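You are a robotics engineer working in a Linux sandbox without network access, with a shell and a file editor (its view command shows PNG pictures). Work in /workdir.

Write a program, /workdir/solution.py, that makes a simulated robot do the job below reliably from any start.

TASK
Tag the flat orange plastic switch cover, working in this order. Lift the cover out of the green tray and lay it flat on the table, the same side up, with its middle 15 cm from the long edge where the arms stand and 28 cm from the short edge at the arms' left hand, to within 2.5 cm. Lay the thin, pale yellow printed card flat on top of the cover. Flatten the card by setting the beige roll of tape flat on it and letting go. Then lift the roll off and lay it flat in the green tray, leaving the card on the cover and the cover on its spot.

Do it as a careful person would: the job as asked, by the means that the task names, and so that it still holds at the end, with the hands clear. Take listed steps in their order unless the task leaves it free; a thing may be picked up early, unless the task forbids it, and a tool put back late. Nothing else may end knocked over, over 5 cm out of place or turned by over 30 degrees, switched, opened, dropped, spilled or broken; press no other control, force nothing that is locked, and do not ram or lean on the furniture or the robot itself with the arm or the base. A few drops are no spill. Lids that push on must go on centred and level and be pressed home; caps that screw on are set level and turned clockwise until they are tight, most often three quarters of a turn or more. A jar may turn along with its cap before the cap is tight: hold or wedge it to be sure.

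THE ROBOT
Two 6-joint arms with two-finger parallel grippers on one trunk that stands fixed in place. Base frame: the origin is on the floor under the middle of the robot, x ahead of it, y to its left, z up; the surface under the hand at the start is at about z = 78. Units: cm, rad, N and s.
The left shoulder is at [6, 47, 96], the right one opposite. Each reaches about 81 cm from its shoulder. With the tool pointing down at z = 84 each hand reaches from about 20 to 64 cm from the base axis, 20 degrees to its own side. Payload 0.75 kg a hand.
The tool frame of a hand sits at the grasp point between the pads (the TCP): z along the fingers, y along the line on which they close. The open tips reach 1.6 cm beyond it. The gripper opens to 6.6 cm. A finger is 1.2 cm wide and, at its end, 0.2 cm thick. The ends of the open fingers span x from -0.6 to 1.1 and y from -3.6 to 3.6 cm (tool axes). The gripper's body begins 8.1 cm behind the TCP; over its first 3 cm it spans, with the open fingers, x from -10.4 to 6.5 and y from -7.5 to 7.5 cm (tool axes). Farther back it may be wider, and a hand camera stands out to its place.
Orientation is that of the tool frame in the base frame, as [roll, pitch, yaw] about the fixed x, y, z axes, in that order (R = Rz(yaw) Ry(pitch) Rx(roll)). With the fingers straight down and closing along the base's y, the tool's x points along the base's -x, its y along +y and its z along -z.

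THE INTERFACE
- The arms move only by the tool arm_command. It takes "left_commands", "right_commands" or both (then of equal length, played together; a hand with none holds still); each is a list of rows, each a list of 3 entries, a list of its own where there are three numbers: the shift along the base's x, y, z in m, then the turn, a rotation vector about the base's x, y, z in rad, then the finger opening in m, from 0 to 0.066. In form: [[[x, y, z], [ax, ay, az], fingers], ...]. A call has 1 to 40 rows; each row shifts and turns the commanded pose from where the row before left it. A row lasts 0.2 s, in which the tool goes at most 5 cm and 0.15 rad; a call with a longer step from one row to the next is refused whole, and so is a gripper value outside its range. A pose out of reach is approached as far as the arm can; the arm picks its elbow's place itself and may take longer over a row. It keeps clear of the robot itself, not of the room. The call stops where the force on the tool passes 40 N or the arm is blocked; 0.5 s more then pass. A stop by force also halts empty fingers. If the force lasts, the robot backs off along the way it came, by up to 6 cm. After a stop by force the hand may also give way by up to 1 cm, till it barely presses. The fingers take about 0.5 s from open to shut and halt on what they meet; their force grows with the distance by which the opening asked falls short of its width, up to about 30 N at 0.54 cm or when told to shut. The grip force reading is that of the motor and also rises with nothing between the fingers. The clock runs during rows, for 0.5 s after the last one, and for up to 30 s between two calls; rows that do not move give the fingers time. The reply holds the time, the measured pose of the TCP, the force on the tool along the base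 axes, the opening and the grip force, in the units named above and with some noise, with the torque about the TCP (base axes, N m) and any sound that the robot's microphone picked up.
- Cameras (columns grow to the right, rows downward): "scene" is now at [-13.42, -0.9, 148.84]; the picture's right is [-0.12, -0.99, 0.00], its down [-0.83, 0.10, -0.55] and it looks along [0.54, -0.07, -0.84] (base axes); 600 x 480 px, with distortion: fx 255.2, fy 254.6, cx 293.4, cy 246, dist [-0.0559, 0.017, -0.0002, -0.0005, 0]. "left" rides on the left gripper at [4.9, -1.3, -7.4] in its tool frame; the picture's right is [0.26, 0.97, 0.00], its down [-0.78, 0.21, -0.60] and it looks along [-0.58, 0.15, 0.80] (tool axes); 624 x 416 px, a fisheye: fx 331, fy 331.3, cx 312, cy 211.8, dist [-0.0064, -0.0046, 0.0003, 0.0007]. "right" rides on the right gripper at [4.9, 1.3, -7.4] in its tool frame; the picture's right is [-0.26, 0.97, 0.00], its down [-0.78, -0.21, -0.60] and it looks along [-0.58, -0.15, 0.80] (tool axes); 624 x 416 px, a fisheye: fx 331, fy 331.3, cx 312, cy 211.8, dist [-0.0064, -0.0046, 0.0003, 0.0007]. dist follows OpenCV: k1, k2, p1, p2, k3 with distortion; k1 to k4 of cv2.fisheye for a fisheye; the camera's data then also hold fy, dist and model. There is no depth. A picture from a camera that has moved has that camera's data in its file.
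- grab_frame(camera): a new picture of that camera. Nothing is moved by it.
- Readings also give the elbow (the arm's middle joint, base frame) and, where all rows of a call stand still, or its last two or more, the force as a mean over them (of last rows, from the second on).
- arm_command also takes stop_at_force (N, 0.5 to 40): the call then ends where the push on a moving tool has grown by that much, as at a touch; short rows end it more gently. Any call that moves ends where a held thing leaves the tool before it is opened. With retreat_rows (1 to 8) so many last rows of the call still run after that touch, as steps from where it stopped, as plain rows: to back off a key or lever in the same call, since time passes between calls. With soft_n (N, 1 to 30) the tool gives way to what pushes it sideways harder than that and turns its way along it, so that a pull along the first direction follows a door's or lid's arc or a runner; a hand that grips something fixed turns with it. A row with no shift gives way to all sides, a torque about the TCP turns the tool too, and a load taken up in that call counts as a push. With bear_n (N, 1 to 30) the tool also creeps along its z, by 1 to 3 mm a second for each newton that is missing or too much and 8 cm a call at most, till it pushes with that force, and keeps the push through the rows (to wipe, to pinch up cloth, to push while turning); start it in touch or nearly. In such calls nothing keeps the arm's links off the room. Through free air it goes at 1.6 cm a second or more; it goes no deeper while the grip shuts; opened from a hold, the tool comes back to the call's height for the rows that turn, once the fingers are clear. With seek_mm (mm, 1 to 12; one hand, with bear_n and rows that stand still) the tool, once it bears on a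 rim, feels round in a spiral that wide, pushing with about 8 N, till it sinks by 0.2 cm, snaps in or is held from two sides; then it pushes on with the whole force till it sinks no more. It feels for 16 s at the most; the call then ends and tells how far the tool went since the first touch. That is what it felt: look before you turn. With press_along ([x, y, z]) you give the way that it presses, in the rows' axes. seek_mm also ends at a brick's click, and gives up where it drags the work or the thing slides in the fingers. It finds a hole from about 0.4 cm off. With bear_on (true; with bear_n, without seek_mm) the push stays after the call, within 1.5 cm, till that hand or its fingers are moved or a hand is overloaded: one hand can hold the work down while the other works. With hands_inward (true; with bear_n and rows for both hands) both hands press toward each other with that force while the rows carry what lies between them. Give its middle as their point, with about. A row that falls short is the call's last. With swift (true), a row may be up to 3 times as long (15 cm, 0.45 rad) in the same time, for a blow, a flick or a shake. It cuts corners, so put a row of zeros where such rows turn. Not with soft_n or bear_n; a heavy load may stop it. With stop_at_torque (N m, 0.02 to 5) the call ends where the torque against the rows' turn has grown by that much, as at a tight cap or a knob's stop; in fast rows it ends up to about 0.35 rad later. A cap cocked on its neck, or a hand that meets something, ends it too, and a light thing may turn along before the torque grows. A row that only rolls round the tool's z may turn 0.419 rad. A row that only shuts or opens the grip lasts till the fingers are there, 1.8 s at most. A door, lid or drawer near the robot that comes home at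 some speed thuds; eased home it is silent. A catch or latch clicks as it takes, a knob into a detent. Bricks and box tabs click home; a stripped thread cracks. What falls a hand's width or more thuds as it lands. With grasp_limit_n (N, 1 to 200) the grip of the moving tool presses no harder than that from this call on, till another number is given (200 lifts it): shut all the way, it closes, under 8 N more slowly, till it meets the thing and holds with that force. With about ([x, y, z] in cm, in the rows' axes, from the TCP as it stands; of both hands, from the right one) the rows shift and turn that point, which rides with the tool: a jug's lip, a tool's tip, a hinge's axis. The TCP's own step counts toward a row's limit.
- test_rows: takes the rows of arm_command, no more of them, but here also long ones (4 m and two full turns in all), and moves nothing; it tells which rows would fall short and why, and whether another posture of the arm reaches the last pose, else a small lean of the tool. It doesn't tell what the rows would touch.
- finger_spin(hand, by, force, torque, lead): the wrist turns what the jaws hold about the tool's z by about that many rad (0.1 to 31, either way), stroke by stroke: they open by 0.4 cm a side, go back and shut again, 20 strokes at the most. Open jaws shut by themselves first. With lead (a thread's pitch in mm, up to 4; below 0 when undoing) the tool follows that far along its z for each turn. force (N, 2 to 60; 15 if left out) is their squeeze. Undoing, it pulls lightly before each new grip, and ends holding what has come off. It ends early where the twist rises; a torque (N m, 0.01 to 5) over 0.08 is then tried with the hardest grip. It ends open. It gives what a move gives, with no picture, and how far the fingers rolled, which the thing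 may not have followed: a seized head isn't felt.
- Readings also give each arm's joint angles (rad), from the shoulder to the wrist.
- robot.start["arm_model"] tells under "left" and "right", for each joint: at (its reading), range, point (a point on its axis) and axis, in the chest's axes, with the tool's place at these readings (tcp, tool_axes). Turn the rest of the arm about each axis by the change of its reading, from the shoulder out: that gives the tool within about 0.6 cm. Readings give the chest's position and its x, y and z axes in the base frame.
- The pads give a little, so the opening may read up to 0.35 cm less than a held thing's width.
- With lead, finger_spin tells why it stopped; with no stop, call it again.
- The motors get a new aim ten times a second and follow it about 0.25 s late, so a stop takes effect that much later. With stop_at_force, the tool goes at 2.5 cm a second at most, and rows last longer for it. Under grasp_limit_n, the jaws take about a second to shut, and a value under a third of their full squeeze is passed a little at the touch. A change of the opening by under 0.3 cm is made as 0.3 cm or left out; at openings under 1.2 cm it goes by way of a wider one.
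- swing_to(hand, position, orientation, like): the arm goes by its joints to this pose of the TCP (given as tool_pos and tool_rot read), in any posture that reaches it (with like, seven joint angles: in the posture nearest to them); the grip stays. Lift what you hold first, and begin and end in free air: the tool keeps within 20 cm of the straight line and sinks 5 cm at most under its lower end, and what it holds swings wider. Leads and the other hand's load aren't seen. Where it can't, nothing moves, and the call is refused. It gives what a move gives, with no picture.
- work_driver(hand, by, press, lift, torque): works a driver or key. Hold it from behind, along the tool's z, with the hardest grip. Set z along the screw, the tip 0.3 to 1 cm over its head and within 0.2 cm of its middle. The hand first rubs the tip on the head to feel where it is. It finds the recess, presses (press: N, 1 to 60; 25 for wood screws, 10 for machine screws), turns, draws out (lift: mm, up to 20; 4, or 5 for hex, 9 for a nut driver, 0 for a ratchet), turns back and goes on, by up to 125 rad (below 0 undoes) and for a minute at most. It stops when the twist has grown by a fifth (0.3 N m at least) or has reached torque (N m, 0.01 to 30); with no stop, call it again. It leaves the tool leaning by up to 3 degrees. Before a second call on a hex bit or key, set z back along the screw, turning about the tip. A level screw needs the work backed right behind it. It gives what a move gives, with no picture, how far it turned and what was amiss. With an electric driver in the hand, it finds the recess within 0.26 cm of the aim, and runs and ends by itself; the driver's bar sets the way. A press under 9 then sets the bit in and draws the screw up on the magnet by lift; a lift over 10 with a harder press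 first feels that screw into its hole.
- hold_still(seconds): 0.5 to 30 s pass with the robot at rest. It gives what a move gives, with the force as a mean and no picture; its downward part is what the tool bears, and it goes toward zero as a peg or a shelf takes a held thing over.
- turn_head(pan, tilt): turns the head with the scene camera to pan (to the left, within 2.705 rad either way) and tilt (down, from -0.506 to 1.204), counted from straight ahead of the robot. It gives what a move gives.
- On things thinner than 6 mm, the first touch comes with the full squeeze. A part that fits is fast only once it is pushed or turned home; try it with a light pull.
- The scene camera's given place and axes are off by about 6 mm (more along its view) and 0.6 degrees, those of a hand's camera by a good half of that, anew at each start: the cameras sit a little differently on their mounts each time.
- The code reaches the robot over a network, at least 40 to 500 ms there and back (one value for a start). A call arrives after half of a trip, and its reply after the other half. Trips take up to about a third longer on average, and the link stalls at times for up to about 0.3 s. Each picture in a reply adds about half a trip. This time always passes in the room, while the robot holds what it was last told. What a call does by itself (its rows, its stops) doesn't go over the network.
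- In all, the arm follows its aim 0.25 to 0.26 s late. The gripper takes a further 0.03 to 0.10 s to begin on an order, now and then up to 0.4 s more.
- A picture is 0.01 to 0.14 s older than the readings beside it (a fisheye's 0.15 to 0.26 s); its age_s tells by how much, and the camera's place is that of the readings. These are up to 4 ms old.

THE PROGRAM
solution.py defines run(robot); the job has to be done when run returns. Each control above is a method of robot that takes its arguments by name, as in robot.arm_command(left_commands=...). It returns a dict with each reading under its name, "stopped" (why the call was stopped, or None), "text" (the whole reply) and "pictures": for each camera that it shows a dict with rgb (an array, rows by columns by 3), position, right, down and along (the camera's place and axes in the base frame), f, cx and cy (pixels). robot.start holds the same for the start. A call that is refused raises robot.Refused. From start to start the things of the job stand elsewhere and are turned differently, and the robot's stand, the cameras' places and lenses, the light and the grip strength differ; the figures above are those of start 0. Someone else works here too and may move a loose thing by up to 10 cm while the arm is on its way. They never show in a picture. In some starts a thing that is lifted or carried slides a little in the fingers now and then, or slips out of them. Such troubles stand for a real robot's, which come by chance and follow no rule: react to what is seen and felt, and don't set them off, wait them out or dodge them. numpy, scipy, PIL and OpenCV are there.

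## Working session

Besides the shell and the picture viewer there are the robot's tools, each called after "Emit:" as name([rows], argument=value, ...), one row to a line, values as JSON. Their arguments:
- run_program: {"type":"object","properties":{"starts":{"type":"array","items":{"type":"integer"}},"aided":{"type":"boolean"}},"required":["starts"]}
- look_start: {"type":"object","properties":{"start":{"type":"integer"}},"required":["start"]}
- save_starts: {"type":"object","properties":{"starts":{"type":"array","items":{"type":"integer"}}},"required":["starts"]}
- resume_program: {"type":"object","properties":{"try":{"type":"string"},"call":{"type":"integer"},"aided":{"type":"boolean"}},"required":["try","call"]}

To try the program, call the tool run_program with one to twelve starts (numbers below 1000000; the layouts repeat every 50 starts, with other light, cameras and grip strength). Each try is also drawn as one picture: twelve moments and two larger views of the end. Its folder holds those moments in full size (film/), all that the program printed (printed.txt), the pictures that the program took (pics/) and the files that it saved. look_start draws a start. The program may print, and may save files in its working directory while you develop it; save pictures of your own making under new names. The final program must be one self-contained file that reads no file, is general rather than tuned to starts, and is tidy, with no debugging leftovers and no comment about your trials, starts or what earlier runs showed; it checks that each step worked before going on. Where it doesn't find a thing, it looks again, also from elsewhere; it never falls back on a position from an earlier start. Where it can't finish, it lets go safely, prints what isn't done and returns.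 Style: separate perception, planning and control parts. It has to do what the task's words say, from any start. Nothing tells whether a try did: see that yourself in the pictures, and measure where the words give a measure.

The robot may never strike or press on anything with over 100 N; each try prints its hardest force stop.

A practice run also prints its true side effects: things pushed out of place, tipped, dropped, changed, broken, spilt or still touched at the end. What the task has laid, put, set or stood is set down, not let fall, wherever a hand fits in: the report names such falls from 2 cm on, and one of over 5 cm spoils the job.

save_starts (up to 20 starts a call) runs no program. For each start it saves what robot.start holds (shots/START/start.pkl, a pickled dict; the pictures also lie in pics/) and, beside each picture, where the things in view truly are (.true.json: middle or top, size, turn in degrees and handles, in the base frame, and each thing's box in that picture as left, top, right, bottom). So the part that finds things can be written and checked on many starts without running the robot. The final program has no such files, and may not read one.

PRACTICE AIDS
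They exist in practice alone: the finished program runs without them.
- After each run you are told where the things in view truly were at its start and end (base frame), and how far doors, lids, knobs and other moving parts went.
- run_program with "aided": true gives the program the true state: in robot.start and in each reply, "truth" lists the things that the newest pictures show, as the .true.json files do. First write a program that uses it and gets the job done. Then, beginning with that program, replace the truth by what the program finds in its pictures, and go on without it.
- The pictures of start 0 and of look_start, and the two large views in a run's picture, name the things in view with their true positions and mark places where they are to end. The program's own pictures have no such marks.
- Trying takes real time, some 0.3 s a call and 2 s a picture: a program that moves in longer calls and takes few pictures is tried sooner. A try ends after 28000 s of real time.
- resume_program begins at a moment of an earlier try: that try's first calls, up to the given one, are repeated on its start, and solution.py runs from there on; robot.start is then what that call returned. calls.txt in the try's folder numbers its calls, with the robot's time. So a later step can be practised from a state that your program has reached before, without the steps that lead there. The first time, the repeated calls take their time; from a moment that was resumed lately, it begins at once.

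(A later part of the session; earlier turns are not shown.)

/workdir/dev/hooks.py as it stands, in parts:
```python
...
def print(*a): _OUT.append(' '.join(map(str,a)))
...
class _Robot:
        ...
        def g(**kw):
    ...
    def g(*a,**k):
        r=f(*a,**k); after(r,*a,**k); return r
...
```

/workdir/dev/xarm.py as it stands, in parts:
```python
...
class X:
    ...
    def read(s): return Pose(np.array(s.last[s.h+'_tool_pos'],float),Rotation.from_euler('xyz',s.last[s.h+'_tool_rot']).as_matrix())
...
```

```bash
cd /workdir; cat src/30_arm.py
```

```text
# ======================================================================================================
# Control
# ======================================================================================================

BACKLASH = np.array([0.001, 0.019, 0.007, 0.002, 0.004, 0.002])     # by how much each joint trails its command
PARKED = np.array([-0.05, -0.35, 1.75, 0.0, 1.3, 0.0])
STRETCHED = {wrist: np.array([-0.05, -0.15, 1.75, 0.0, 0.4 * wrist, 0.0]) for wrist in (WRIST_DOWN, WRIST_UP)}
SOFT_GRIP, FULL_GRIP = 2.0, 200.0                                   # limits of the grip's force, in N
PRESS = {"bear_n": 2.5, "press_along": [0.0, 0.0, -1.0]}


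class Setback(Exception):
    """A step didn't go as planned."""


class Blocked(Setback):
    """No way to do a step was found."""


class Arm:
    """Moves one arm in closed loop and takes pictures with its camera."""

    def __init__(self, robot, side):
        self.robot, self.side = robot, side
        self.planner = ArmPlanner(robot.start, side)
        self.model = self.planner.model
        self.reply = robot.start
        self.opening = FULL_OPENING
        self.slack = np.zeros(6)        # on which side of its play each joint rests, from -1 to 1
        self.mount = camera_offset(View(robot.start["pictures"][side]), self.reading, self.width)

    @property
    def reading(self):
        return Pose(np.array(self.reply[f"{self.side}_tool_pos"], float),
                    Rotation.from_euler("xyz", self.reply[f"{self.side}_tool_rot"]).as_matrix())

    @property
    def pose(self):
        return self.planner.bias.true(self.reading)

    @property
    def joints(self):
        return np.delete(np.array(self.reply[f"{self.side}_joint angles"], float), 2)

    @property
    def wrist(self):
        return WRIST_DOWN if self.joints[4] > 0 else WRIST_UP

    @property
    def width(self):
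        return float(self.reply[f"{self.side}_gripper_width"])

    def apparent(self, pose):
        return self.planner.bias.apparent(self.reading, pose)

    def view(self, load=None):
        """A picture from the hand, with the fingers and a load (points in the tool frame) marked as hidden."""
        picture = self.robot.grab_frame(camera=self.side)["pictures"][self.side]
        if self.mount is None and self.width > FULL_OPENING - 0.2:
            self.mount = camera_offset(View(picture), self.reading, self.width)
        view = View(picture, 0.0 if self.mount is None else self.reading.axes @ self.mount)
        hide_fingers(view, self.reading, self.width)
        if load is not None:
            view.hide(silhouette(view, self.reading.place(load)), margin=7)
        return view

    def send(self, rows, **options):
        """Plays rows of shift (cm), turn and opening (cm). Tells whether they ran to their end."""
        rows = [[(np.asarray(shift, float) / 100).tolist(), np.asarray(swing, float).tolist(),
                 float(np.clip(opening / 100, 0.0, 0.066))] for shift, swing, opening in rows]
        for first in range(0, len(rows), 40):
            self.reply = self.robot.arm_command(**{f"{self.side}_commands": rows[first:first + 40]}, **options)
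            if self.reply["stopped"]:
                return False
        return True

    def rest(self, rows=1):
        return [(np.zeros(3), np.zeros(3), self.opening)] * rows

    def grip(self, opening, force=FULL_GRIP):
        self.opening = opening
        self.send(self.rest(3), grasp_limit_n=force)

    def follow(self, path, speed=2.0, openings=None, **options):
        """Goes through joint angles at a speed (cm a row), aiming ahead of each joint by its backlash."""
        path = np.vstack([self.joints, path])
        openings = np.full(len(path), self.opening) if openings is None else np.r_[openings[0], openings]
        slacks = [self.slack]
        for step in np.diff(path, axis=0):
            slacks.append(np.clip(slacks[-1] + step / 0.004, -1.0, 1.0))
        aims = path + BACKLASH * slacks
        poses = [self.model.forward(aim) for aim in aims]
        efforts = [max(np.linalg.norm(b.position - a.position) / speed,
                       np.linalg.norm(turn_vector(b.axes @ a.axes.T)) / 0.12, abs(change) / 0.8, 1e-6)
                   for a, b, change in zip(poses, poses[1:], np.diff(openings))]
        run = np.r_[0.0, np.cumsum(efforts)]
        stations = np.linspace(0.0, run[-1], 1 + int(np.ceil(run[-1])))
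        table = np.column_stack([np.interp(stations, run, column) for column in np.c_[aims, openings].T])
        poses = [self.model.forward(row[:6]) for row in table]
        self.opening = float(openings[-1])
        finished = self.send([(b.position - a.position, turn_vector(b.axes @ a.axes.T), opening)
                              for a, b, opening in zip(poses, poses[1:], table[1:, 6])] + self.rest(), **options)
        measured = np.clip((aims[-1] - self.joints) / BACKLASH, -1.0, 1.0)
        self.slack = np.where(np.abs(self.joints - path[0]) > 0.05, slacks[-1], measured)
        if not finished:
            raise Setback(f"the {self.side} arm was stopped: {self.reply['stopped']}")

    def glide(self, *poses, speed=2.0, openings=None):
        """Goes in straight lines through tool poses, with the given opening reached at each."""
        openings = [self.opening] * len(poses) if openings is None else openings
        path, widths = [], []
        for a, b, before, after in zip((self.pose, *poses), poses, (self.opening, *openings), openings):
            length = max(np.linalg.norm(b.position - a.position), 15.0 * np.linalg.norm(turn_vector(b.axes @ a.axes.T)))
            for share in np.linspace(0.0, 1.0, 2 + int(length / 0.4))[1:]:
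                path.append(self.planner.posture(a.toward(b, share), self.wrist))
                widths.append(before + share * (after - before))
        if any(joints is None for joints in path):
            raise Setback(f"a place is out of the {self.side} arm's reach")
        self.follow(path, speed, widths)

    def settle(self, goal, tolerance=0.3, across=0.3, speed=2.0):
        """Goes to a pose and corrects until it's within a tolerance, and within another along the closing line."""
        stalls = 0
        for _ in range(6):
            before = self.pose.position
            self.glide(goal, speed=speed)
            error = goal.position - self.pose.position
            if np.linalg.norm(error) < tolerance and abs(error @ goal.axes[:, 1]) < across:
                break
            stalls += np.linalg.norm(self.pose.position - before) < 0.1 and np.linalg.norm(error) > 0.5
            if stalls == 2:
                self.glide(self.pose.shifted(-2.0 * unit(error)), speed=1.0)
                raise Setback(f"the {self.side} hand is held up by something")

    def rise(self, height):
        """Goes up, drawing the hand in toward the shoulder where the arm would otherwise be too short."""
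        inward = unit((self.model.shoulder - self.pose.position) * [1.0, 1.0, 0.0])
        goals = [self.pose.raised(height).shifted(share * height * inward) for share in (0.0, 0.2, 0.5, 1.0)]
        self.glide(next((goal for goal in goals if self.planner.posture(goal, self.wrist) is not None), goals[0]))

    def swing(self, joints, around):
        self.follow(self.planner.swing(self.joints, joints, self.opening, around)[1:], speed=4.0)

    def park(self, around):
        parked = PARKED if self.wrist == WRIST_DOWN else STRETCHED[WRIST_UP]
        if np.abs(self.joints - parked).max() > 0.2:
            self.swing(parked, around)

    def bend_wrist(self, wrist, around):
        """Takes the wrist through its straight posture, high up where there's room."""
        for _ in range(3):
            if wrist == self.wrist:
                return
            self.swing(STRETCHED[-wrist], around)
            goal = self.model.forward(STRETCHED[wrist])
            try:
                self.reply = self.robot.swing_to(hand=self.side, position=goal.position.tolist(),
                                                 orientation=Rotation.from_matrix(goal.axes).as_euler("xyz").tolist(),
                                                 like=np.insert(STRETCHED[wrist], 2, 0.0).tolist())
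            except self.robot.Refused:
                self.follow([STRETCHED[wrist]])
        if wrist != self.wrist:
            raise Setback(f"the {self.side} wrist can't be bent the other way")

    def swing_to(self, pose, around, wrist=WRIST_DOWN):
        """Goes by the joints to a pose."""
        if np.linalg.norm(turn_vector(pose.axes @ self.pose.axes.T)) > 0.5:
            self.planner.bias = Bias(np.eye(3), 0.0)
        joints = self.planner.posture(pose, wrist)
        if joints is None:
            raise Setback(f"a place is out of the {self.side} arm's reach")
        self.bend_wrist(wrist, around)
        self.swing(joints, around)

    def touch_down(self):
        """Sinks until the hand bears lightly on something."""
        for rows in (10, 5, 5, 5, 5):
            before = self.pose.position[2]
            self.send(self.rest(rows), **PRESS)
            self.slack[1] = 1.0
            if before - self.pose.position[2] < 0.15:
                return

    def rub(self, shift):
        """Moves the fingertips by a level shift while they bear on what's under them, and ends without side strain."""
        start, asked = self.pose.position, np.zeros(3)
        for share in (0.9, 0.8, 0.8, 0.8, 0.8):
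            missing = (start + shift - self.pose.position) * [1.0, 1.0, 0.0]
            if np.linalg.norm(missing) < 0.25:
                break
            count = 1 + int(np.linalg.norm(missing) / 0.5)
            self.send([(share * missing / count, np.zeros(3), self.opening)] * count + self.rest(), **PRESS)
            asked += share * missing
        strain = (start + asked - self.pose.position) * [1.0, 1.0, 0.0]
        count = 1 + int(np.linalg.norm(strain))
        self.send([(-strain / count, np.zeros(3), self.opening)] * count)
```

```bash
cd /workdir; cat src/40_job.py; cat dev/hooks.py
```

```text
HEAD_POSES = ((0.05, 0.95), (0.3, 0.85), (-0.2, 1.05), (0.15, 1.15))
CLEARANCE = {COVER: 2.5, CARD: 2.0, ROLL: 3.8}      # kept around a carried thing, which may slide in the fingers


@dataclass
class Load:
    """A held thing and its pose in the tool frame."""
    shape: Shape
    pose: Pose

    @property
    def points(self):
        return self.pose.place(self.shape.skeleton)


class Handler:
    """Looks at the things and handles them. Each action begins from a fresh survey and is judged by the next one."""

    def __init__(self, robot):
        self.robot = robot
        self.arms = {side: Arm(robot, side) for side in ("left", "right")}
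        self.planners = [arm.planner for arm in self.arms.values()]
        self.surveyed = None    # the scene as the head saw it last
        self.scene = Scene(Pose.flat(30.0, 40.0, TABLE_Z), {})      # the same, corrected by what the hands see
        self.arm = None         # the arm that is down at the table
        self.load = None
        self.dropped = set()    # things that were last let go in another way than by setting them down

    def around(self, **choice):
        return Surroundings(self.scene, **choice)

    # Looking

    def park(self, but=None):
        for arm in self.arms.values():
            if arm is not but:
                arm.park(self.around())
        self.arm = but

    def survey(self):
        """Takes the arms out of the way and looks at the table from the head."""
        self.park()
        for pan, tilt in HEAD_POSES:
            self.robot.turn_head(pan=pan, tilt=tilt)
            scene = read_scene(self.robot.grab_frame(camera="scene")["pictures"]["scene"], self.surveyed)
            if scene is not None:
                self.surveyed = self.scene = scene
                return scene
        raise Setback("not all things were found on the table")

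    def glance(self):
        """A picture from the head, with the working hand marked as hidden."""
        view = View(self.robot.grab_frame(camera="scene")["pictures"]["scene"])
        hide_room(view, self.surveyed.corner)
        hide_walls(view, self.surveyed.poses[TRAY])
        tool = self.arm.pose.shifted(self.surveyed.corner.position - self.scene.corner.position)
        for part in (*HAND_PARTS, *(finger_corners(self.arm.width, side, back=-6.0) for side in (-1, 1))):
            view.hide(silhouette(view, tool.place(part)))
        return view

    def check_unmoved(self, view, *shapes):
        for shape in shapes:
            pose = self.surveyed.poses[shape]
            seen = inspect(view, shape, pose, FROM_HEAD, visible=0.5) if pose.tilt < LEANING_TILT else None
            if seen is not None and flat_distance(seen.position, pose.position) > 1.2:
                raise Setback(f"the {shape.name} has been moved")

    def hand_view(self, shape):
        """A picture from the working hand, with what may stand before a thing marked as hidden."""
        arm, scene = self.arm, self.scene
        view = arm.view(self.load and 1.05 * self.load.points)
        if scene.support(shape, scene.poses[shape].position)[0] is TRAY:
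            hide_walls(view, arm.apparent(scene.poses[TRAY]))
        if shape is COVER and scene.overlaps(CARD, COVER):
            view.hide(silhouette(view, arm.apparent(scene.poses[CARD]).place(1.2 * CARD.corners)))
        return view

    def look(self, shape, doubt):
        """Sees a thing from the hand. A small shift is the cameras' disagreement and moves the whole scene with it."""
        arm, before = self.arm, self.scene.poses[shape]
        support, floor = self.scene.support(shape, before.position)
        sight = self.hand_view(shape), arm.reading, arm.planner.bias, shape, doubt
        ways = [lambda: locate_level(*sight, at_height(before.levelled(), floor)),
                lambda: locate_leaning(*sight, before, floor if support is TRAY else TABLE_Z)]
        first, second = ways if before.tilt < LEANING_TILT else ways[::-1]
        found = first() or second()
        if found is None:
            raise Setback(f"the {arm.side} hand doesn't see the {shape.name} where it was")
        pose, arm.planner.bias = found
        shift = (pose.position - before.position) * [1.0, 1.0, 0.0]
        self.scene = self.scene.shifted(shift if pose.tilt < 0.01 else 0.0).with_pose(shape, pose)

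    def approach(self, side, pose, shape, wrist=WRIST_DOWN):
        """Brings an open hand to a pose and has a first look at a thing from there."""
        arm = self.arms[side]
        self.park(but=arm)
        arm.grip(FULL_OPENING)
        arm.planner.shunned.append(pose.axes)
        arm.swing_to(pose, self.around(), wrist)
        self.look(shape, FIRST_LOOK if wrist == WRIST_DOWN else FIRST_LOOK_WRIST_UP)
        self.check_unmoved(self.glance(), shape)
        return arm

    # The cover and the roll

    def holds(self):
        shape = self.load.shape
        thickness = {COVER: COVER.width, ROLL: (ROLL.width - ROLL.hollow.width) / 2, CARD: 0.0}[shape]
        return self.arm.opening == 0.0 and thickness - 0.7 < self.arm.width < min(thickness + 1.5, FULL_OPENING - 0.15)

    def check_hold(self):
        if not self.holds():
            raise Setback(f"the {self.load.shape.name} isn't in the {self.arm.side} hand")

    def pick(self, shape, grip):
        """Takes the thing that the hand has just looked at."""
        arm = self.arm

        def grasp(back=0.0):
            tool = self.scene.poses[shape] @ grip
            return tool.shifted(-back * tool.axes[:, 2])

        above = (shape.height - grip.place([0.0, 0.0, TIP])[2] + 1.0) / -grip.axes[2, 2]
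        arm.glide(grasp(above + 3.0), openings=[grip_opening(shape)])
        for _ in range(4):
            arm.settle(grasp(above), across=0.1)
            self.look(shape, LATER_LOOK)
            if abs(grasp().local(arm.pose.position)[1]) < (0.13 if shape is COVER else 0.4):
                break
        arm.glide(grasp(), speed=1.0)
        if np.linalg.norm(arm.pose.position - grasp().position) > 0.35:
            arm.glide(grasp(), speed=1.0)
        if arm.pose.position[2] - grasp().position[2] > 0.7:
            raise Setback(f"the fingers didn't get down around the {shape.name}")
        arm.grip(0.0)
        held = arm.pose.inverse() @ self.scene.poses[shape]
        self.load = Load(shape, held.shifted([0.0, (grip.inverse().position - held.position)[1], 0.0]))
        self.check_hold()
        self.dropped.add(shape)

    def carry(self, goal):
        """Carries the load in stages to above a tool pose (a function), looking whether it has slid in the fingers."""
        arm, load = self.arm, self.load
        for _ in range(14):
            around = self.around(without=[load.shape], close=[COVER, CARD])
            path = arm.planner.carry(arm.pose, goal(), load.points, around, CLEARANCE[load.shape])
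            if path is None:
                break
            stage = path[:1] if path[0].position[2] - arm.pose.position[2] > 1.1 else path[:7]
            arm.glide(*stage)
            self.check_hold()
            seen = inspect(arm.view(), load.shape, arm.reading @ load.pose, IN_HAND, arm.reading.place([0.0, 0.0, TIP]))
            load.pose = load.pose if seen is None else arm.reading.inverse() @ seen
            if len(stage) == len(path):
                return
        raise Setback(f"no way was found to carry the {load.shape.name}")

    def put(self, leg):
        """Carries the load to a leg's end, corrects its place by what the head sees, and sets it down."""
        arm, load, shape = self.arm, self.load, self.load.shape
        target = self.surveyed.corner.local(leg.place.position)

        def goal():
            around = self.around(without=[shape], close=[COVER, CARD])
            return landing(arm.planner, around, shape, load.pose, leg, self.scene.corner.place(target))

        self.carry(goal)
        view, believed = self.glance(), arm.pose @ load.pose
        seen = inspect(view, shape, believed.shifted(self.surveyed.corner.position - self.scene.corner.position), FROM_HEAD)
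        if seen is not None and flat_distance(seen.position, believed.position) < 4.0:
            self.scene = self.surveyed.shifted((believed.position - seen.position) * [1.0, 1.0, 0.0])
        arm.settle(goal().raised(1.2), tolerance=0.5, across=0.5)
        arm.touch_down()
        self.check_hold()
        self.scene = self.scene.with_pose(shape, Pose(self.scene.corner.place(target), leg.place.axes))
        arm.grip(grip_opening(shape))
        self.load = None
        self.dropped.discard(shape)
        arm.glide(arm.pose.shifted(-7.0 * arm.pose.axes[:, 2]), speed=1.2)

    def bring(self, shape, position, yaw=None):
        """Brings a thing to a position, or to where the other arm can take it on."""
        for _ in range(2):      # a thing that turns out to lean needs another plan
            leg = plan_transfer(self.planners, self.scene, shape, position, yaw)
            if leg is None:
                raise Blocked(f"no way was found to move the {shape.name}")
            self.scene = self.scene.with_pose(shape, leg.pick)
            self.approach(leg.side, viewpoint(leg.pick.axes @ leg.grip.axes, self.scene.top(shape)), shape)
            if abs(self.scene.poses[shape].tilt - leg.pick.tilt) < 0.1:
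                break
        self.pick(shape, leg.grip)
        self.put(leg)

    def clear_roll(self):
        position = plan_clearing(self.planners, self.scene)
        if position is None:
            raise Setback("no free place was found for the roll")
        self.bring(ROLL, position)

    def lay_cover(self):
        """Brings the cover to its spot; if need be, first slides it from the tray's wall or the card out of its way."""
        scene = self.scene
        to_middle = (scene.poses[TRAY].position - scene.poses[COVER].position) * [1.0, 1.0, 0.0]
        try:
            self.bring(COVER, scene.spot, scene.poses[CARD].yaw + 0.8)
        except Blocked:
            if scene.lies_on(COVER) is TRAY and np.linalg.norm(to_middle) > 1.0:
                self.slide(COVER, plan_slide(self.planners, self.scene, COVER, np.zeros(3), to_middle))
            elif min(flat_distance(scene.poses[CARD].position, scene.spot), scene.apart(CARD, COVER)) < 15.0:
                self.slide(CARD, plan_drag(self.planners, self.scene))
            else:
                raise

    def withdraw_cover(self):
        self.slide(COVER, plan_withdrawal(self.planners, self.scene))

    # Sliding and pushing

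    def approach_stroke(self, shape, choice):
        """Has a first look at a thing for a planned stroke."""
        if choice.cost == np.inf:
            raise Blocked(f"no way was found to get at the {shape.name}")
        return self.approach(choice.then.side, viewpoint(choice.then.axes, self.scene.top(shape)), shape)

    def stroke_start(self, shape, stroke):
        return at_finger(self.scene.top(shape) + stroke.point, stroke.axes)

    def slide(self, shape, choice):
        """Presses on a thing and slides it. A card that lies on the cover takes the cover along."""
        arm, stroke = self.approach_stroke(shape, choice), choice.then
        arm.glide(self.stroke_start(shape, stroke).raised(4.5), openings=[0.0])
        arm.glide(self.stroke_start(shape, stroke).raised(1.5))
        arm.touch_down()
        if overlap(self.hand_view(shape), shape, arm.apparent(self.scene.poses[shape])) < 0.7:
            raise Setback(f"the {shape.name} isn't under the {arm.side} hand's fingers")
        arm.rub(stroke.shift)
        arm.rise(6.0)

    def nudge_card(self):
        """Pushes the card by its edge toward the middle of the cover."""
        choice = plan_nudge(self.planners, self.scene)
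        arm = self.approach_stroke(CARD, choice)
        stroke = nudge(arm.planner, self.scene, choice.then.axes).then
        if stroke is None or self.scene.lies_on(CARD) is not COVER:
            raise Setback("the card can't be pushed where it lies")
        start = self.stroke_start(CARD, stroke)
        arm.glide(start.raised(4.5), openings=[0.0])
        arm.settle(start.raised(1.5))
        arm.glide(start, speed=1.0)
        arm.settle(start.shifted(stroke.shift), tolerance=0.4, across=0.4, speed=0.4)
        arm.glide(arm.pose.shifted(-1.5 * unit(stroke.shift)).raised(0.5), speed=0.8)
        arm.glide(arm.pose.shifted(-6.0 * arm.pose.axes[:, 2]))

    # The card

    def take_card(self, pinch):
        """Takes the overhanging card by its faces, in a grip that gives."""
        azimuth = azimuth_of(pinch.opened)
        forward = heading(azimuth)
        high = card_viewpoint(self.planners[0], self.scene, pinch.opened.shifted(-5.0 * forward).raised(5.0), 4.0)
        arm = self.approach("left", high, CARD, WRIST_UP)

        def replanned():
            choice = cheapest(pinch_choices(arm.planner, self.scene, [azimuth], [pinch.dip]))
            if choice.then is None or self.scene.poses[CARD].tilt > 0.01:
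                raise Setback("no way was found to take the card")
            return choice.then

        low = card_viewpoint(arm.planner, self.scene, replanned().opened.shifted(-3.5 * forward), 1.5)
        arm.settle(low, tolerance=0.5, across=0.5)
        self.look(CARD, SECOND_LOOK_WRIST_UP)
        pinch = replanned()
        arm.settle(pinch.opened.shifted(-2.5 * forward), tolerance=0.4, across=0.4)
        arm.settle(pinch.opened, tolerance=0.3, speed=1.0)
        held = pinch.grip.inverse().shifted(arm.pose.local(pinch.opened.position) * [1.0, 0.0, 1.0])
        arm.glide(arm.pose.shifted(pinch.shut.position - pinch.opened.position), openings=[1.4])
        arm.grip(0.0, SOFT_GRIP)
        self.load = Load(CARD, held)
        if not shows_card(arm.view(), arm.reading @ held):
            raise Setback("the card isn't in the left hand")

    def lay_card(self):
        """Carries the card over the cover, rests its far end there, lowers its near end and lets go."""
        arm, grip = self.arm, self.load.pose.inverse()
        arm.planner.bias = Bias(np.eye(3), 0.0)
        self.scene = self.surveyed
        laying = plan_laying(arm.planner, self.scene, grip).then
        path = laying and arm.planner.carry(arm.pose, laying.viewpoint(), self.load.points, self.around(without=[CARD]),
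                                            CLEARANCE[CARD], WRIST_UP)
        if path is None:
            raise Setback("no way was found to carry the card to the cover")
        arm.glide(*path)
        self.look(COVER, FIRST_LOOK_WRIST_UP)
        laying = plan_laying(arm.planner, self.scene, grip, laying.azimuth + np.radians([0, -7, 7])).then
        if laying is None:
            raise Setback("no way was found to lay the card")
        arm.glide(laying.tool(laying.touch + 2.5))
        arm.settle(laying.tool(laying.touch + 0.3), speed=1.0)
        arm.glide(*map(laying.tool, np.linspace(laying.touch, CARD_RELEASE, 5)), speed=0.4)
        self.load = None
        arm.glide(laying.tool(0.0, FULL_OPENING), openings=[FULL_OPENING], speed=0.4)
        arm.glide(arm.pose.shifted(-3.0 * heading(laying.azimuth)), speed=0.8)
        self.scene = self.scene.with_pose(CARD, laying.card)
        arm.glide(arm.pose.shifted(-2.0 * heading(laying.azimuth)).raised(6.0))

    def move_card(self):
        """Takes the card and lays it on the cover if it stands out far enough; else slides it toward the edge."""
        pinch, drag = plan_pinch(self.planners[0], self.scene), plan_drag(self.planners, self.scene)
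        if pinch.cost < drag.cost + 1.0:
            self.take_card(pinch.then)
            self.lay_card()
        else:
            self.slide(CARD, drag)

    def let_go(self):
        """After a setback: sets down whatever is still held, opens the hand and takes it up."""
        arm = self.arm
        if arm is None:
            return
        if self.load is not None and self.holds():
            shape = self.load.shape
            points = np.array([[0.0, 0.0, TIP]]) if shape is CARD else self.load.points
            arm.glide(arm.pose.raised(-arm.planner.descent(arm.pose, points, self.around(without=[shape]))), speed=1.0)
            if shape is not CARD:
                arm.touch_down()
        if self.load is not None:
            arm.grip(min(FULL_OPENING, arm.width + 2.5))
        self.load = None
        if arm.wrist == WRIST_UP:
            arm.settle(arm.pose.shifted(-4.0 * arm.pose.axes[:, 2]), tolerance=1.0, across=1.0, speed=1.0)
        arm.rise(8.0)


class Job:
    """Decides from each survey what has to be done next."""

    def __init__(self, robot):
        self.handler = Handler(robot)
        self.flattened = False
        self.room_made = 0      # how often the roll has been moved to make room
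        self.left_to_do = "everything"

    def next_action(self, scene):
        """What isn't done yet, and the action that serves it; None when all is done."""
        handler = self.handler
        off_spot = scene.spot - scene.poses[COVER].position * [1.0, 1.0, 0.0] - TABLE_Z * UP
        laid = scene.overlaps(CARD, COVER)
        weighted = scene.overlaps(ROLL, CARD) or scene.overlaps(ROLL, COVER)
        flat = scene.lies_on(CARD) is COVER and scene.apart(CARD, COVER) < (2.2 if self.flattened or weighted else 1.5)
        if flat and scene.lies_on(ROLL) is COVER and scene.apart(ROLL, CARD) < 2.2 and ROLL not in handler.dropped:
            self.flattened = True
        elif not laid:
            self.flattened = False

        if weighted and not flat:
            return "taking the roll out of the way", handler.clear_roll
        if laid and scene.lies_on(CARD) is not COVER:
            return "laying the card flat on the cover", handler.withdraw_cover
        if not laid and (np.linalg.norm(off_spot) > 1.3 or COVER in handler.dropped):
            return "laying the cover on its spot", handler.lay_cover
        if not laid:
            return "laying the card on the cover", handler.move_card
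        if not flat:
            return "centring the card on the cover", handler.nudge_card
        if np.linalg.norm(off_spot) > 1.8 and not weighted:
            point = (scene.top(COVER) - scene.poses[CARD].position) / 2
            return "getting the cover back on its spot", lambda: handler.slide(
                CARD, plan_slide(handler.planners, scene, CARD, point, off_spot))
        if not self.flattened:
            middle = (scene.top(COVER) + scene.poses[CARD].position) / 2
            return "flattening the card with the roll", lambda: handler.bring(ROLL, middle)
        tray = scene.poses[TRAY]
        in_well = TRAY.hollow.side_distance(tray.local(scene.poses[ROLL].position)) < 0.3 - ROLL.width / 2
        if not in_well or scene.lies_on(ROLL) is not TRAY or ROLL in handler.dropped:
            return "laying the roll in the tray", lambda: handler.bring(ROLL, tray.place([0.0, 0.0, TRAY.floor]))
        return None

    def advance(self):
        """Surveys the table and carries out one action. Tells whether the job is done."""
        step = self.next_action(self.handler.survey())
        if step is None:
            return True
        self.left_to_do, action = step
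        try:
            action()
        except Blocked:
            if self.handler.scene.lies_on(ROLL) is not TABLE or self.room_made == 2:
                raise
            self.handler.clear_roll()
            self.room_made += 1
        for planner in self.handler.planners:
            planner.shunned.clear()
        return False


def run(robot):
    job = Job(robot)
    failures = 0
    for _ in range(30):
        try:
            if job.advance():
                print("Done.")
                return
            failures = 0
        except (Setback, robot.Refused) as trouble:
            print(f"Setback: {trouble}")
            failures += 1
            with suppress(Setback, robot.Refused):
                job.handler.let_go()
            if failures == 8:
                break
    with suppress(Setback, robot.Refused):
        job.handler.park()
    print(f"Not done: {job.left_to_do}, and what follows it.")

# ---- development hooks ----
import pickle, traceback, sys
np.set_printoptions(precision=2,suppress=True,linewidth=220)
_NAMES={'blank switch cover':COVER,'head route card':CARD,'tape roll':ROLL,'moulder good tray':TRAY}
import builtins
_OUT=[]
def print(*a): _OUT.append(' '.join(map(str,a)))
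_LOG=[]; _T={}; _N=[0]; _LAST={}
def _p(p): return 'None' if p is None else f"{p.position}y{np.degrees(p.yaw):.0f}"+(f"t{np.degrees(p.tilt):.1f}" if p.tilt>1e-3 else '')
def _t(shape): 
    t=_T.get(shape)
    return '' if t is None else f"T{t['centre']}y{t['yaw']:.0f}t{t['tilt']}z{t['foot_top_z']}"+('' if t['n']==_N[0] else '(old)')
class _Robot:
    def __init__(s,r):
        s._r=r; s.start=dict(r.start); s.Refused=r.Refused
        if len(s.start.get('pictures') or {})<3:
            _RESUMED.append(1)
            s.start['pictures']={c:r.grab_frame(camera=c)['pictures'][c] for c in ('left','right')}; _N[0]+=2; _LOG.extend([(-i,'grab_frame',{'camera':c},{},{c:{}}) for i,c in enumerate(('left','right'))])
    def __getattr__(s,n):
        f=getattr(s._r,n)
        def g(**kw):
            _N[0]+=1; r=f(**kw)
            for t in r.get('truth',[]) or []:
                if t['name'] in _NAMES and 'centre' in t: _T[_NAMES[t['name']]]={**t,'n':_N[0]}
            if 'left_tool_pos' in r: _LAST.update(r)
            if n=='grab_frame': print(f"   pic {_N[0]} {kw['camera']}",*[sh.name+_t(sh) for sh in (COVER,CARD,ROLL) if sh in _T and _T[sh]['n']==_N[0]])
            extra=[k for k in r if k not in s.start and k not in ('truth','taken','stopped','text','pictures') and 'mean' not in k and 'allow' not in k and 'so far' not in k]
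            if r.get('stopped') or extra: print(f"   !! {_N[0]} {n} stopped={r.get('stopped')}",[(k,str(r[k])[:150]) for k in extra])
            _LOG.append((_N[0],n,kw,{k:v for k,v in r.items() if k not in ('pictures','text')},{k:{a:b for a,b in v.items() if a!='rgb'} for k,v in (r.get('pictures') or {}).items()}))
            return r
        return g
def _wrap(cls,name,after):
    f=getattr(cls,name) if cls else globals()[name]
    def g(*a,**k):
        r=f(*a,**k); after(r,*a,**k); return r
    if cls: setattr(cls,name,g)
    else: globals()[name]=g
def _st(a): return f"[{_N[0]} t{a.reply['time']:.0f}] {a.side[0]} at{a.pose.position} w{a.width:.2f}"
def _err(a,g): return f"err{a.pose.position-g.position}{np.degrees(turn_vector(a.pose.axes@g.axes.T)).round(1)}"
def _gl(r,a,*p,**k):
    who=sys._getframe(2).f_code.co_name; print(' ',_st(a),who,_err(a,p[-1]))
    if who in ('lay_card','nudge_card') and _T and _STOP: a.robot.grab_frame(camera='scene')
_wrap(Arm,'glide',_gl)
_wrap(Arm,'swing_to',lambda r,a,p,*x,**k: print(' ',_st(a),'swing_to',_err(a,p),'q',a.joints))
_wrap(Arm,'touch_down',lambda r,a: print(' ',_st(a),'touch_down','F',a.reply.get(a.side+'_mean force')))
_wrap(Arm,'rub',lambda r,a,s: print(' ',_st(a),'rub',s))
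_wrap(Arm,'grip',lambda r,a,w,*x: print(' ',_st(a),'grip',w,a.reply[a.side+'_finger_force']))
_F=[None]
_FINDS=[]
def _raw(p): return (p.position,p.axes)
def _fd(r,v,sh,e):
    _F[0]=r; _FINDS.append((_N[0],sh.name,_raw(v.camera),np.packbits(v.hidden),_raw(e.pose),e.sideways,e.height,e.tilt,e.pivot,r and _raw(r.pose)))
_wrap(None,'find',_fd)
def _f(): return 'nofit' if _F[0] is None else f"vis{_F[0].visible:.2f} m{_F[0].matched:.2f} odd{_F[0].oddness:.1f}"
for _n in ('locate_level','locate_leaning'): _wrap(None,_n,lambda r,v,rd,b,sh,d,p,*a: print('  locate',sh.name,'exp',_p(p),'->',r and (_p(r[0])+f" lean{np.degrees(turn_vector(r[1].lean)).round(1)} rise{r[1].rise:.2f}"),_f()))
_wrap(None,'inspect',lambda r,v,sh,p,d,*a,**k: sys._getframe(2).f_code.co_name.startswith('locate') or print('  inspect',sh.name,'rel',r and (str((p.inverse()@r).position)+str(np.degrees(turn_vector((p.inverse()@r).axes)).round(1))),_f()))
_wrap(Handler,'survey',lambda r,j,*a,**k: print('SURVEY corner',_p(j.scene.corner),*[f"{s.name}{_p(p and j.scene.corner.inverse()@p)}" for s,p in j.scene.poses.items()]))
_wrap(None,'plan_transfer',lambda r,P,sc,sh,*a: print('LEG',sh.name,r and f"{r.side} tilt{np.degrees(np.arccos(-r.grip.axes[2,2])):.0f}{'lo' if r.grip.axes[0,0]<0 else 'hi'} {_p(r.pick)} -> {_p(r.place)}"))
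_wrap(None,'plan_drag',lambda r,*a: print('DRAG',round(r.cost,1),r.then and (r.then.shift,np.degrees(np.arccos(-r.then.axes[2,2])).round())))
def _lay(r,pl,sc,g,*a):
    if sys._getframe(2).f_code.co_name!='plan_pinch': l=r.then; print('LAY',l and f"az{np.degrees(l.azimuth):.0f} dip{np.degrees(l.tilt):.0f}-{np.degrees(l.dip):.0f} r{l.reach:.1f} card{_p(l.card)} cover{_p(sc.poses[COVER])} cost{r.cost:.1f}")
_wrap(None,'plan_laying',_lay)
def _pin(r,pl,sc,*a):
    if sys._getframe(2).f_code.co_name!='plan_drag': p=r.then; print('PINCH',p and f"az{np.degrees(azimuth_of(p.opened)):.0f} dip{np.degrees(p.dip):.0f} grip{p.grip.position} cost{r.cost:.1f}")
_wrap(None,'plan_pinch',_pin)
_wrap(Job,'next_action',lambda r,*a: print('STEP',r and r[0]))
_wrap(None,'plan_nudge',lambda r,*a: print('STEP nudge',round(r.cost,1),r.then and (r.then.side,r.then.point,r.then.shift,r.then.axes[:,2],r.then.axes[:,1])))
_wrap(None,'shows_card',lambda r,*a: print('  shows_card',r))
_wrap(None,'overlap',lambda r,*a: print('  overlap',round(r,2)))
_wrap(None,'plan_withdrawal',lambda r,*a: print('STEP pull',round(r.cost,1),r.then and (r.then.side,r.then.point,r.then.shift,r.then.axes[:,2])))
_RESUMED=[]
_survey=Handler.survey
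def _seeded(h):
    if _RESUMED and h.surveyed is None:
        h.park(); h.robot.turn_head(pan=0.05,tilt=0.95); r=h.robot.grab_frame(camera='scene'); c=find_corner(View(r['pictures']['scene']))
        h.surveyed=Scene(c,{s:Pose.flat(*t['centre'][:2],t['foot_top_z'][0],np.radians(t['yaw'])) for s,t in _T.items()})
    return _survey(h)
Handler.survey=_seeded
_STOP=[]
#STOP
class _Done(Exception): pass
def _stop(r,*a,**k): raise _Done()
for _n in _STOP: _wrap(Handler,_n,_stop)
_run=run
def run(robot):
    try: _run(_Robot(robot))
    except _Done: pass
    except Exception: print("CRASH "+" ".join(traceback.format_exc().split("\n")[-2:-5:-1])); print("  "+traceback.format_exc()[-1500:].replace("\n","\n  "))
    pickle.dump(_LOG,open('log.pkl','wb')); pickle.dump(_FINDS,open('finds.pkl','wb')); open('dbg.txt','w').write('\n'.join(_OUT)+'\n')
    builtins.print(' | '.join([l[:250 if l.startswith("CRASH") else 70] for l in _OUT if not l.startswith((' ','SURVEY','LEG','DRAG','PINCH','LAY','STEP'))][:6]))
```

```bash
cd /workdir; ls runs | tail -20; cat dev/lg.sh; grep -n -B6 -A6 "nofit" runs/026_start22/dbg.txt | cut -c1-220 | head -90; cat dev/t18.py
```

```text
023_start13
023_start14
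023_start15
023_start16
023_start17
023_start18
023_start19
024_start13
025_start13
026_start18
026_start20
026_start21
026_start22
026_start23
026_start24
026_start25
026_start26
026_start27
026_start28
026_start29
#!/bin/sh
# lg.sh rundir from to : condensed log
f=/workdir/runs/$1/dbg.txt; [ -f $f ] || f=/workdir/runs/$1/printed.txt
python3 - "$f" "${2:-0}" "${3:-9999}" "${4:-}" <<'P'
import sys,re
n=0; last={}
for l in open(sys.argv[1]):
    l=l.rstrip(); m=re.match(r'\s*(?:\[|pic |!! )(\d+)',l)
    if m: n=int(m.group(1))
    if l.lstrip().startswith('pic'):
        out=[]
        for name,val in re.findall(r'(cover|card|roll|tray)T(\[.*?\]y-?\d+t\d+z\[.*?\])',l):
            if last.get(name)!=val: out.append(name+val)
            last[name]=val
        l=' '.join(l.split()[:3])+' '+' '.join(out)
    if 'stopped=None' in l and 'so far' in l: continue
    if int(sys.argv[2])<=n<=int(sys.argv[3]):
        if sys.argv[4]!='v' and re.match(r'\s*\[',l) and ('settle' in l or 'rise' in l or 'grip 6.6' in l): continue
        print(re.sub(r'  +',' ',l)[:200])
P
4-LEG cover right tilt28hi [ 54.89 -23.91  78.8 ]y-0 -> [51.11  3.5  78.  ]y30
5-  [5 t9] r at[ 39.49 -48.88 113.38] w6.60 grip 6.6 0.1
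6-  [6 t15] r at[ 51.94 -24.13  89.89] w6.60 swing_to err[-0.46 -0.24 -0.71][-0.6  2.3 -0.6] q [ 0.56  0.4   1.64 -0.36  0.76 -2.35]
7-   pic 7 right coverT[53.7, -25.0, 79.7]y0t0z[78.8, 80.6] cardT[68.1, 24.3, 78.0]y-76t0z[78.0, 78.0] rollT[42.6, 16.1, 80.4]y-44t0z[78.0, 82.8]
8-  locate cover exp [ 54.89 -23.91  78.8 ]y-0 -> [ 53.32 -24.58  78.8 ]y-0 lean[-3.2  0.8  1.6] rise-0.04 vis1.00 m1.00 odd0.7
9-   pic 8 scene coverT[53.7, -25.0, 79.7]y0t0z[78.8, 80.6] cardT[68.1, 24.3, 78.0]y-76t0z[78.0, 78.0] rollT[42.6, 16.1, 80.4]y-44t0z[78.0, 82.8]
10:  inspect cover rel None nofit
11-  [9 t17] r at[ 49.75 -24.52  85.95] w6.60 pick err[-0.03  0.03  0.29][-0.4  0.3  0. ]
12-  [10 t18] r at[ 50.93 -24.44  82.94] w6.60 settle err[-0.25  0.12 -0.07][ 0.2 -0.1  0.4]
13-  [11 t19] r at[ 51.17 -24.57  82.92] w6.60 settle err[-0.01 -0.01 -0.09][ 0.2  0.1 -0. ]
14-   pic 12 right coverT[53.7, -25.0, 79.7]y0t0z[78.8, 80.6] cardT[68.1, 24.3, 78.0]y-76t0z[78.0, 78.0] rollT[42.6, 16.1, 80.4]y-44t0z[78.0, 82.8]
15-  locate cover exp [ 53.32 -24.58  78.8 ]y-0 -> [ 53.34 -24.76  78.8 ]y-1 lean[-3.6  0.6  1.6] rise-0.20 vis0.78 m1.00 odd0.9
16-  [13 t20] r at[ 51.15 -24.74  82.82] w6.60 settle err[-0.05 -0.01 -0.19][-0.5  0.3 -0.2]
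--
28-   pic 22 right coverT[50.5, -1.7, 81.3]y26t1z[80.3, 82.2] cardT[68.1, 24.3, 78.0]y-76t0z[78.0, 78.0] rollT[42.6, 16.1, 80.4]y-44t0z[78.0, 82.8]
29-  inspect cover rel [0.02 0.02 0.01][ 0.1 -0.   0. ] vis0.63 m1.00 odd0.0
30-  [23 t33] r at[48.82  2.21 82.56] w5.89 carry err[ 0.07  0.06 -0.13][-0.1  0.1 -0. ]
31-   pic 24 right coverT[50.0, 2.3, 81.6]y30t1z[80.6, 82.6] cardT[68.1, 24.3, 78.0]y-76t0z[78.0, 78.0] rollT[42.6, 16.1, 80.4]y-44t0z[78.0, 82.8]
32-  inspect cover rel [0.01 0.01 0.  ][0.2 0.  0.1] vis0.63 m1.00 odd0.0
33-   pic 25 scene coverT[50.0, 2.3, 81.6]y30t1z[80.6, 82.5] cardT[68.1, 24.3, 78.0]y-76t0z[78.0, 78.0] rollT[42.6, 16.1, 80.4]y-44t0z[78.0, 82.8]
34:  inspect cover rel None nofit
35-  [26 t34] r at[48.7   2.09 81.1 ] w5.89 settle err[-0.04 -0.05  0.21][ 0.1  0.2 -0. ]
36-  [28 t38] r at[48.81  2.2  79.82] w5.89 touch_down F [2.48, 3.16, 7.66]
37-  [29 t40] r at[48.78  2.2  79.75] w6.60 grip 6.6 0.1
38-  [30 t42] r at[45.87  0.38 85.35] w6.60 put err[-0.1  -0.15 -0.59][-0.3  0.6 -0.3]
39-   pic 33 scene coverT[50.0, 2.3, 78.9]y31t0z[78.0, 79.8] cardT[68.1, 24.3, 78.0]y-76t0z[78.0, 78.0] rollT[42.6, 16.1, 80.4]y-44t0z[78.0, 82.8]
40-SURVEY corner [35.99 31.66 78.  ]y0 tray[ 18.87 -55.36   0.  ]y-0 cover[ 15.28 -28.03   0.  ]y31 card[33.78 -5.76  0.  ]y-76 roll[  8.02 -14.09   0.  ]y-1
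41-STEP laying the card on the cover
42-PINCH None
43-DRAG 10.1 (array([-11.78,   2.54,   0.  ]), np.float64(34.0))
44-  [34 t56] l at[ 39.13  48.49 113.73] w6.60 grip 6.6 0.0
45-  [35 t59] l at[63.87 28.52 84.68] w6.60 swing_to err[-0.26  0.18 -1.61][0.4 1.6 0.1] q [0.2  0.74 1.27 0.5  0.73 0.65]
46-   pic 36 left coverT[50.0, 2.3, 78.9]y31t0z[78.0, 79.8] cardT[68.1, 24.3, 78.0]y-76t0z[78.0, 78.0] rollT[42.6, 16.1, 80.4]y-44t0z[78.0, 82.8]
47:  locate card exp [69.78 25.97 78.  ]y-75 -> None nofit
48-  locate card exp [69.78 25.97 78.  ]y-75 -> None vis0.81 m1.00 odd0.5
49-Setback: the left hand doesn't see the card where it was
50-  [37 t62] l at[64.21 28.31 92.7 ] w6.60 rise err[ 0.34 -0.21  0.02][-0.2  0.3 -0. ]
51-   pic 40 scene coverT[50.0, 2.3, 78.9]y31t0z[78.0, 79.8] cardT[68.1, 24.3, 78.0]y-76t0z[78.0, 78.0] rollT[42.6, 16.1, 80.4]y-44t0z[78.0, 82.8]
52-SURVEY corner [35.99 31.68 78.  ]y0 tray[ 18.99 -55.34   0.  ]y0 cover[ 15.35 -28.02   0.  ]y31 card[33.78 -5.71  0.  ]y-75 roll[  8.05 -14.09   0.  ]y-0
53-STEP laying the card on the cover
54-PINCH None
55-DRAG 10.2 (array([-11.78,   2.51,   0.  ]), np.float64(34.0))
56-  [41 t71] l at[ 39.59  48.95 114.88] w6.60 grip 6.6 0.1
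57-  [42 t74] l at[64.12 31.63 83.34] w6.60 swing_to err[-0.41  0.07 -1.55][-0.4  1.  -0. ] q [ 0.14  0.74  1.31  0.59  0.7  -1.06]
58-   pic 43 left coverT[50.0, 2.3, 78.9]y31t0z[78.0, 79.8] cardT[68.1, 24.3, 78.0]y-76t0z[78.0, 78.0] rollT[42.6, 16.1, 80.4]y-44t0z[78.0, 82.8]
59:  locate card exp [69.77 25.97 78.  ]y-75 -> None nofit
60-  locate card exp [69.77 25.97 78.  ]y-75 -> None vis0.88 m0.99 odd0.3
61-Setback: the left hand doesn't see the card where it was
62-  [44 t77] l at[64.34 31.51 91.24] w6.60 rise err[ 0.22 -0.12 -0.1 ][0.1 0.3 0. ]
63-   pic 47 scene coverT[50.0, 2.3, 78.9]y31t0z[78.0, 79.8] cardT[68.1, 24.3, 78.0]y-76t0z[78.0, 78.0] rollT[42.6, 16.1, 80.4]y-44t0z[78.0, 82.8]
64-SURVEY corner [35.99 31.56 78.  ]y0 tray[ 18.87 -55.26   0.  ]y-0 cover[ 15.29 -27.93   0.  ]y31 card[33.78 -5.66  0.  ]y-76 roll[  8.03 -13.98   0.  ]y-2
65-STEP laying the card on the cover
exec(open('/workdir/dev/R.py').read().split("if __name__")[0])
rng=np.random.default_rng(0)
for run in sorted(glob.glob('/workdir/runs/02[13]*')):
    txt=open(run+'/dbg.txt').read(); ns=[int(n) for n in re.findall(r'touch_down F.*\n +pic (\d+) (?:left|right).*\n +locate',txt)]
    if not ns: continue
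    P=load(run); F=_U(open(run+'/finds.pkl','rb')).load()
    for n in ns:
        f=[f for f in F if f[0]==n][0]; v=View(pic(P[n])); v.camera=Pose(*f[2]); v.hidden=np.unpackbits(f[3])[:v.hidden.size].reshape(v.hidden.shape)>0
        sh={'card':CARD,'cover':COVER}[f[1]]; p=Pose(*f[4])
        print(run[-10:],n,f[1],round(overlap(v,sh,p),2),'fit' if f[-1] else 'nofit',np.array([max(overlap(v,sh,p.shifted(d*heading(a))) for a in np.arange(0,6.2,0.8)) for d in (3,5)]))
```

```bash
cd /workdir; python3 - <<'P'
import glob,re,collections,numpy as np
C=collections.Counter(); D=collections.defaultdict(list)
for f in sorted(glob.glob('runs/02[136]*/dbg.txt')):
    L=open(f).read().split('\n')
    for i,l in enumerate(L):
        if 'swing_to' in l:
            blk=L[i+1:i+7]
            loc=[b for b in blk if b.strip().startswith('locate')]
            ins=[b for b in blk if b.strip().startswith('inspect')]
            if not loc: continue
            sh=loc[0].split()[1]; q=[float(x) for x in re.search(r'q \[(.*)\]',l).group(1).split()]
            key=(sh,'up' if q[4]<0 else 'down')
            m=re.search(r'exp \[(.*?)\].*-> \[(.*?)\]',loc[0])
            if m:
                a,b=[np.array([float(x) for x in g.split()]) for g in m.groups()]; D[key].append(round(float(np.hypot(*(a-b)[:2])),1))
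            C[key+('loc' if m else 'noloc','-' if not ins else 'headnone' if 'None' in ins[0] else 'headseen')]+=1
for k in sorted(C): print(k,C[k])
for k in D: print(k,sorted(D[k]))
P
```

```text
('card', 'down', 'loc', '-') 8
('card', 'down', 'loc', 'headnone') 4
('card', 'down', 'loc', 'headseen') 26
('card', 'down', 'noloc', '-') 3
('card', 'up', 'loc', 'headseen') 22
('card', 'up', 'noloc', '-') 1
('cover', 'down', 'loc', 'headnone') 29
('cover', 'down', 'loc', 'headseen') 20
('cover', 'down', 'noloc', '-') 1
('roll', 'down', 'loc', 'headnone') 14
('roll', 'down', 'loc', 'headseen') 35
('roll', 'down', 'noloc', '-') 9
('roll', 'down', 'noloc', 'headseen') 1
('cover', 'down') [0.3, 0.6, 0.7, 0.7, 0.7, 0.7, 0.8, 0.8, 0.8, 0.8, 0.9, 0.9, 0.9, 0.9, 0.9, 0.9, 1.0, 1.0, 1.0, 1.1, 1.1, 1.1, 1.1, 1.1, 1.1, 1.1, 1.2, 1.3, 1.3, 1.3, 1.3, 1.3, 1.4, 1.5, 1.5, 1.5, 1.5, 1.5, 1.5, 1.6, 1.6, 1.7, 1.7, 1.8, 1.8, 1.9, 1.9, 2.1, 3.2]
('card', 'down') [0.1, 0.2, 0.2, 0.2, 0.2, 0.3, 0.3, 0.3, 0.3, 0.3, 0.6, 0.6, 0.7, 0.9, 1.0, 1.0, 1.0, 1.2, 1.2, 1.2, 1.2, 1.2, 1.2, 1.2, 1.3, 1.4, 1.5, 1.5, 1.5, 1.5, 1.6, 1.6, 1.8, 1.8, 2.0, 2.2, 2.3, 3.0]
('card', 'up') [0.1, 0.3, 0.4, 0.5, 0.7, 1.2, 1.3, 1.6, 1.7, 2.1, 2.3, 2.3, 2.3, 2.4, 2.4, 2.4, 2.6, 2.7, 3.2, 3.6, 3.7, 4.4]
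('roll', 'down') [0.2, 0.3, 0.4, 0.4, 0.4, 0.5, 0.6, 0.7, 0.7, 0.7, 0.7, 0.7, 0.8, 0.8, 0.8, 0.9, 0.9, 0.9, 0.9, 1.0, 1.0, 1.1, 1.1, 1.1, 1.1, 1.1, 1.1, 1.1, 1.2, 1.2, 1.3, 1.3, 1.4, 1.4, 1.4, 1.4, 1.4, 1.5, 1.5, 1.5, 1.5, 1.5, 1.6, 1.6, 1.6, 1.9, 1.9, 2.1, 2.1]
```

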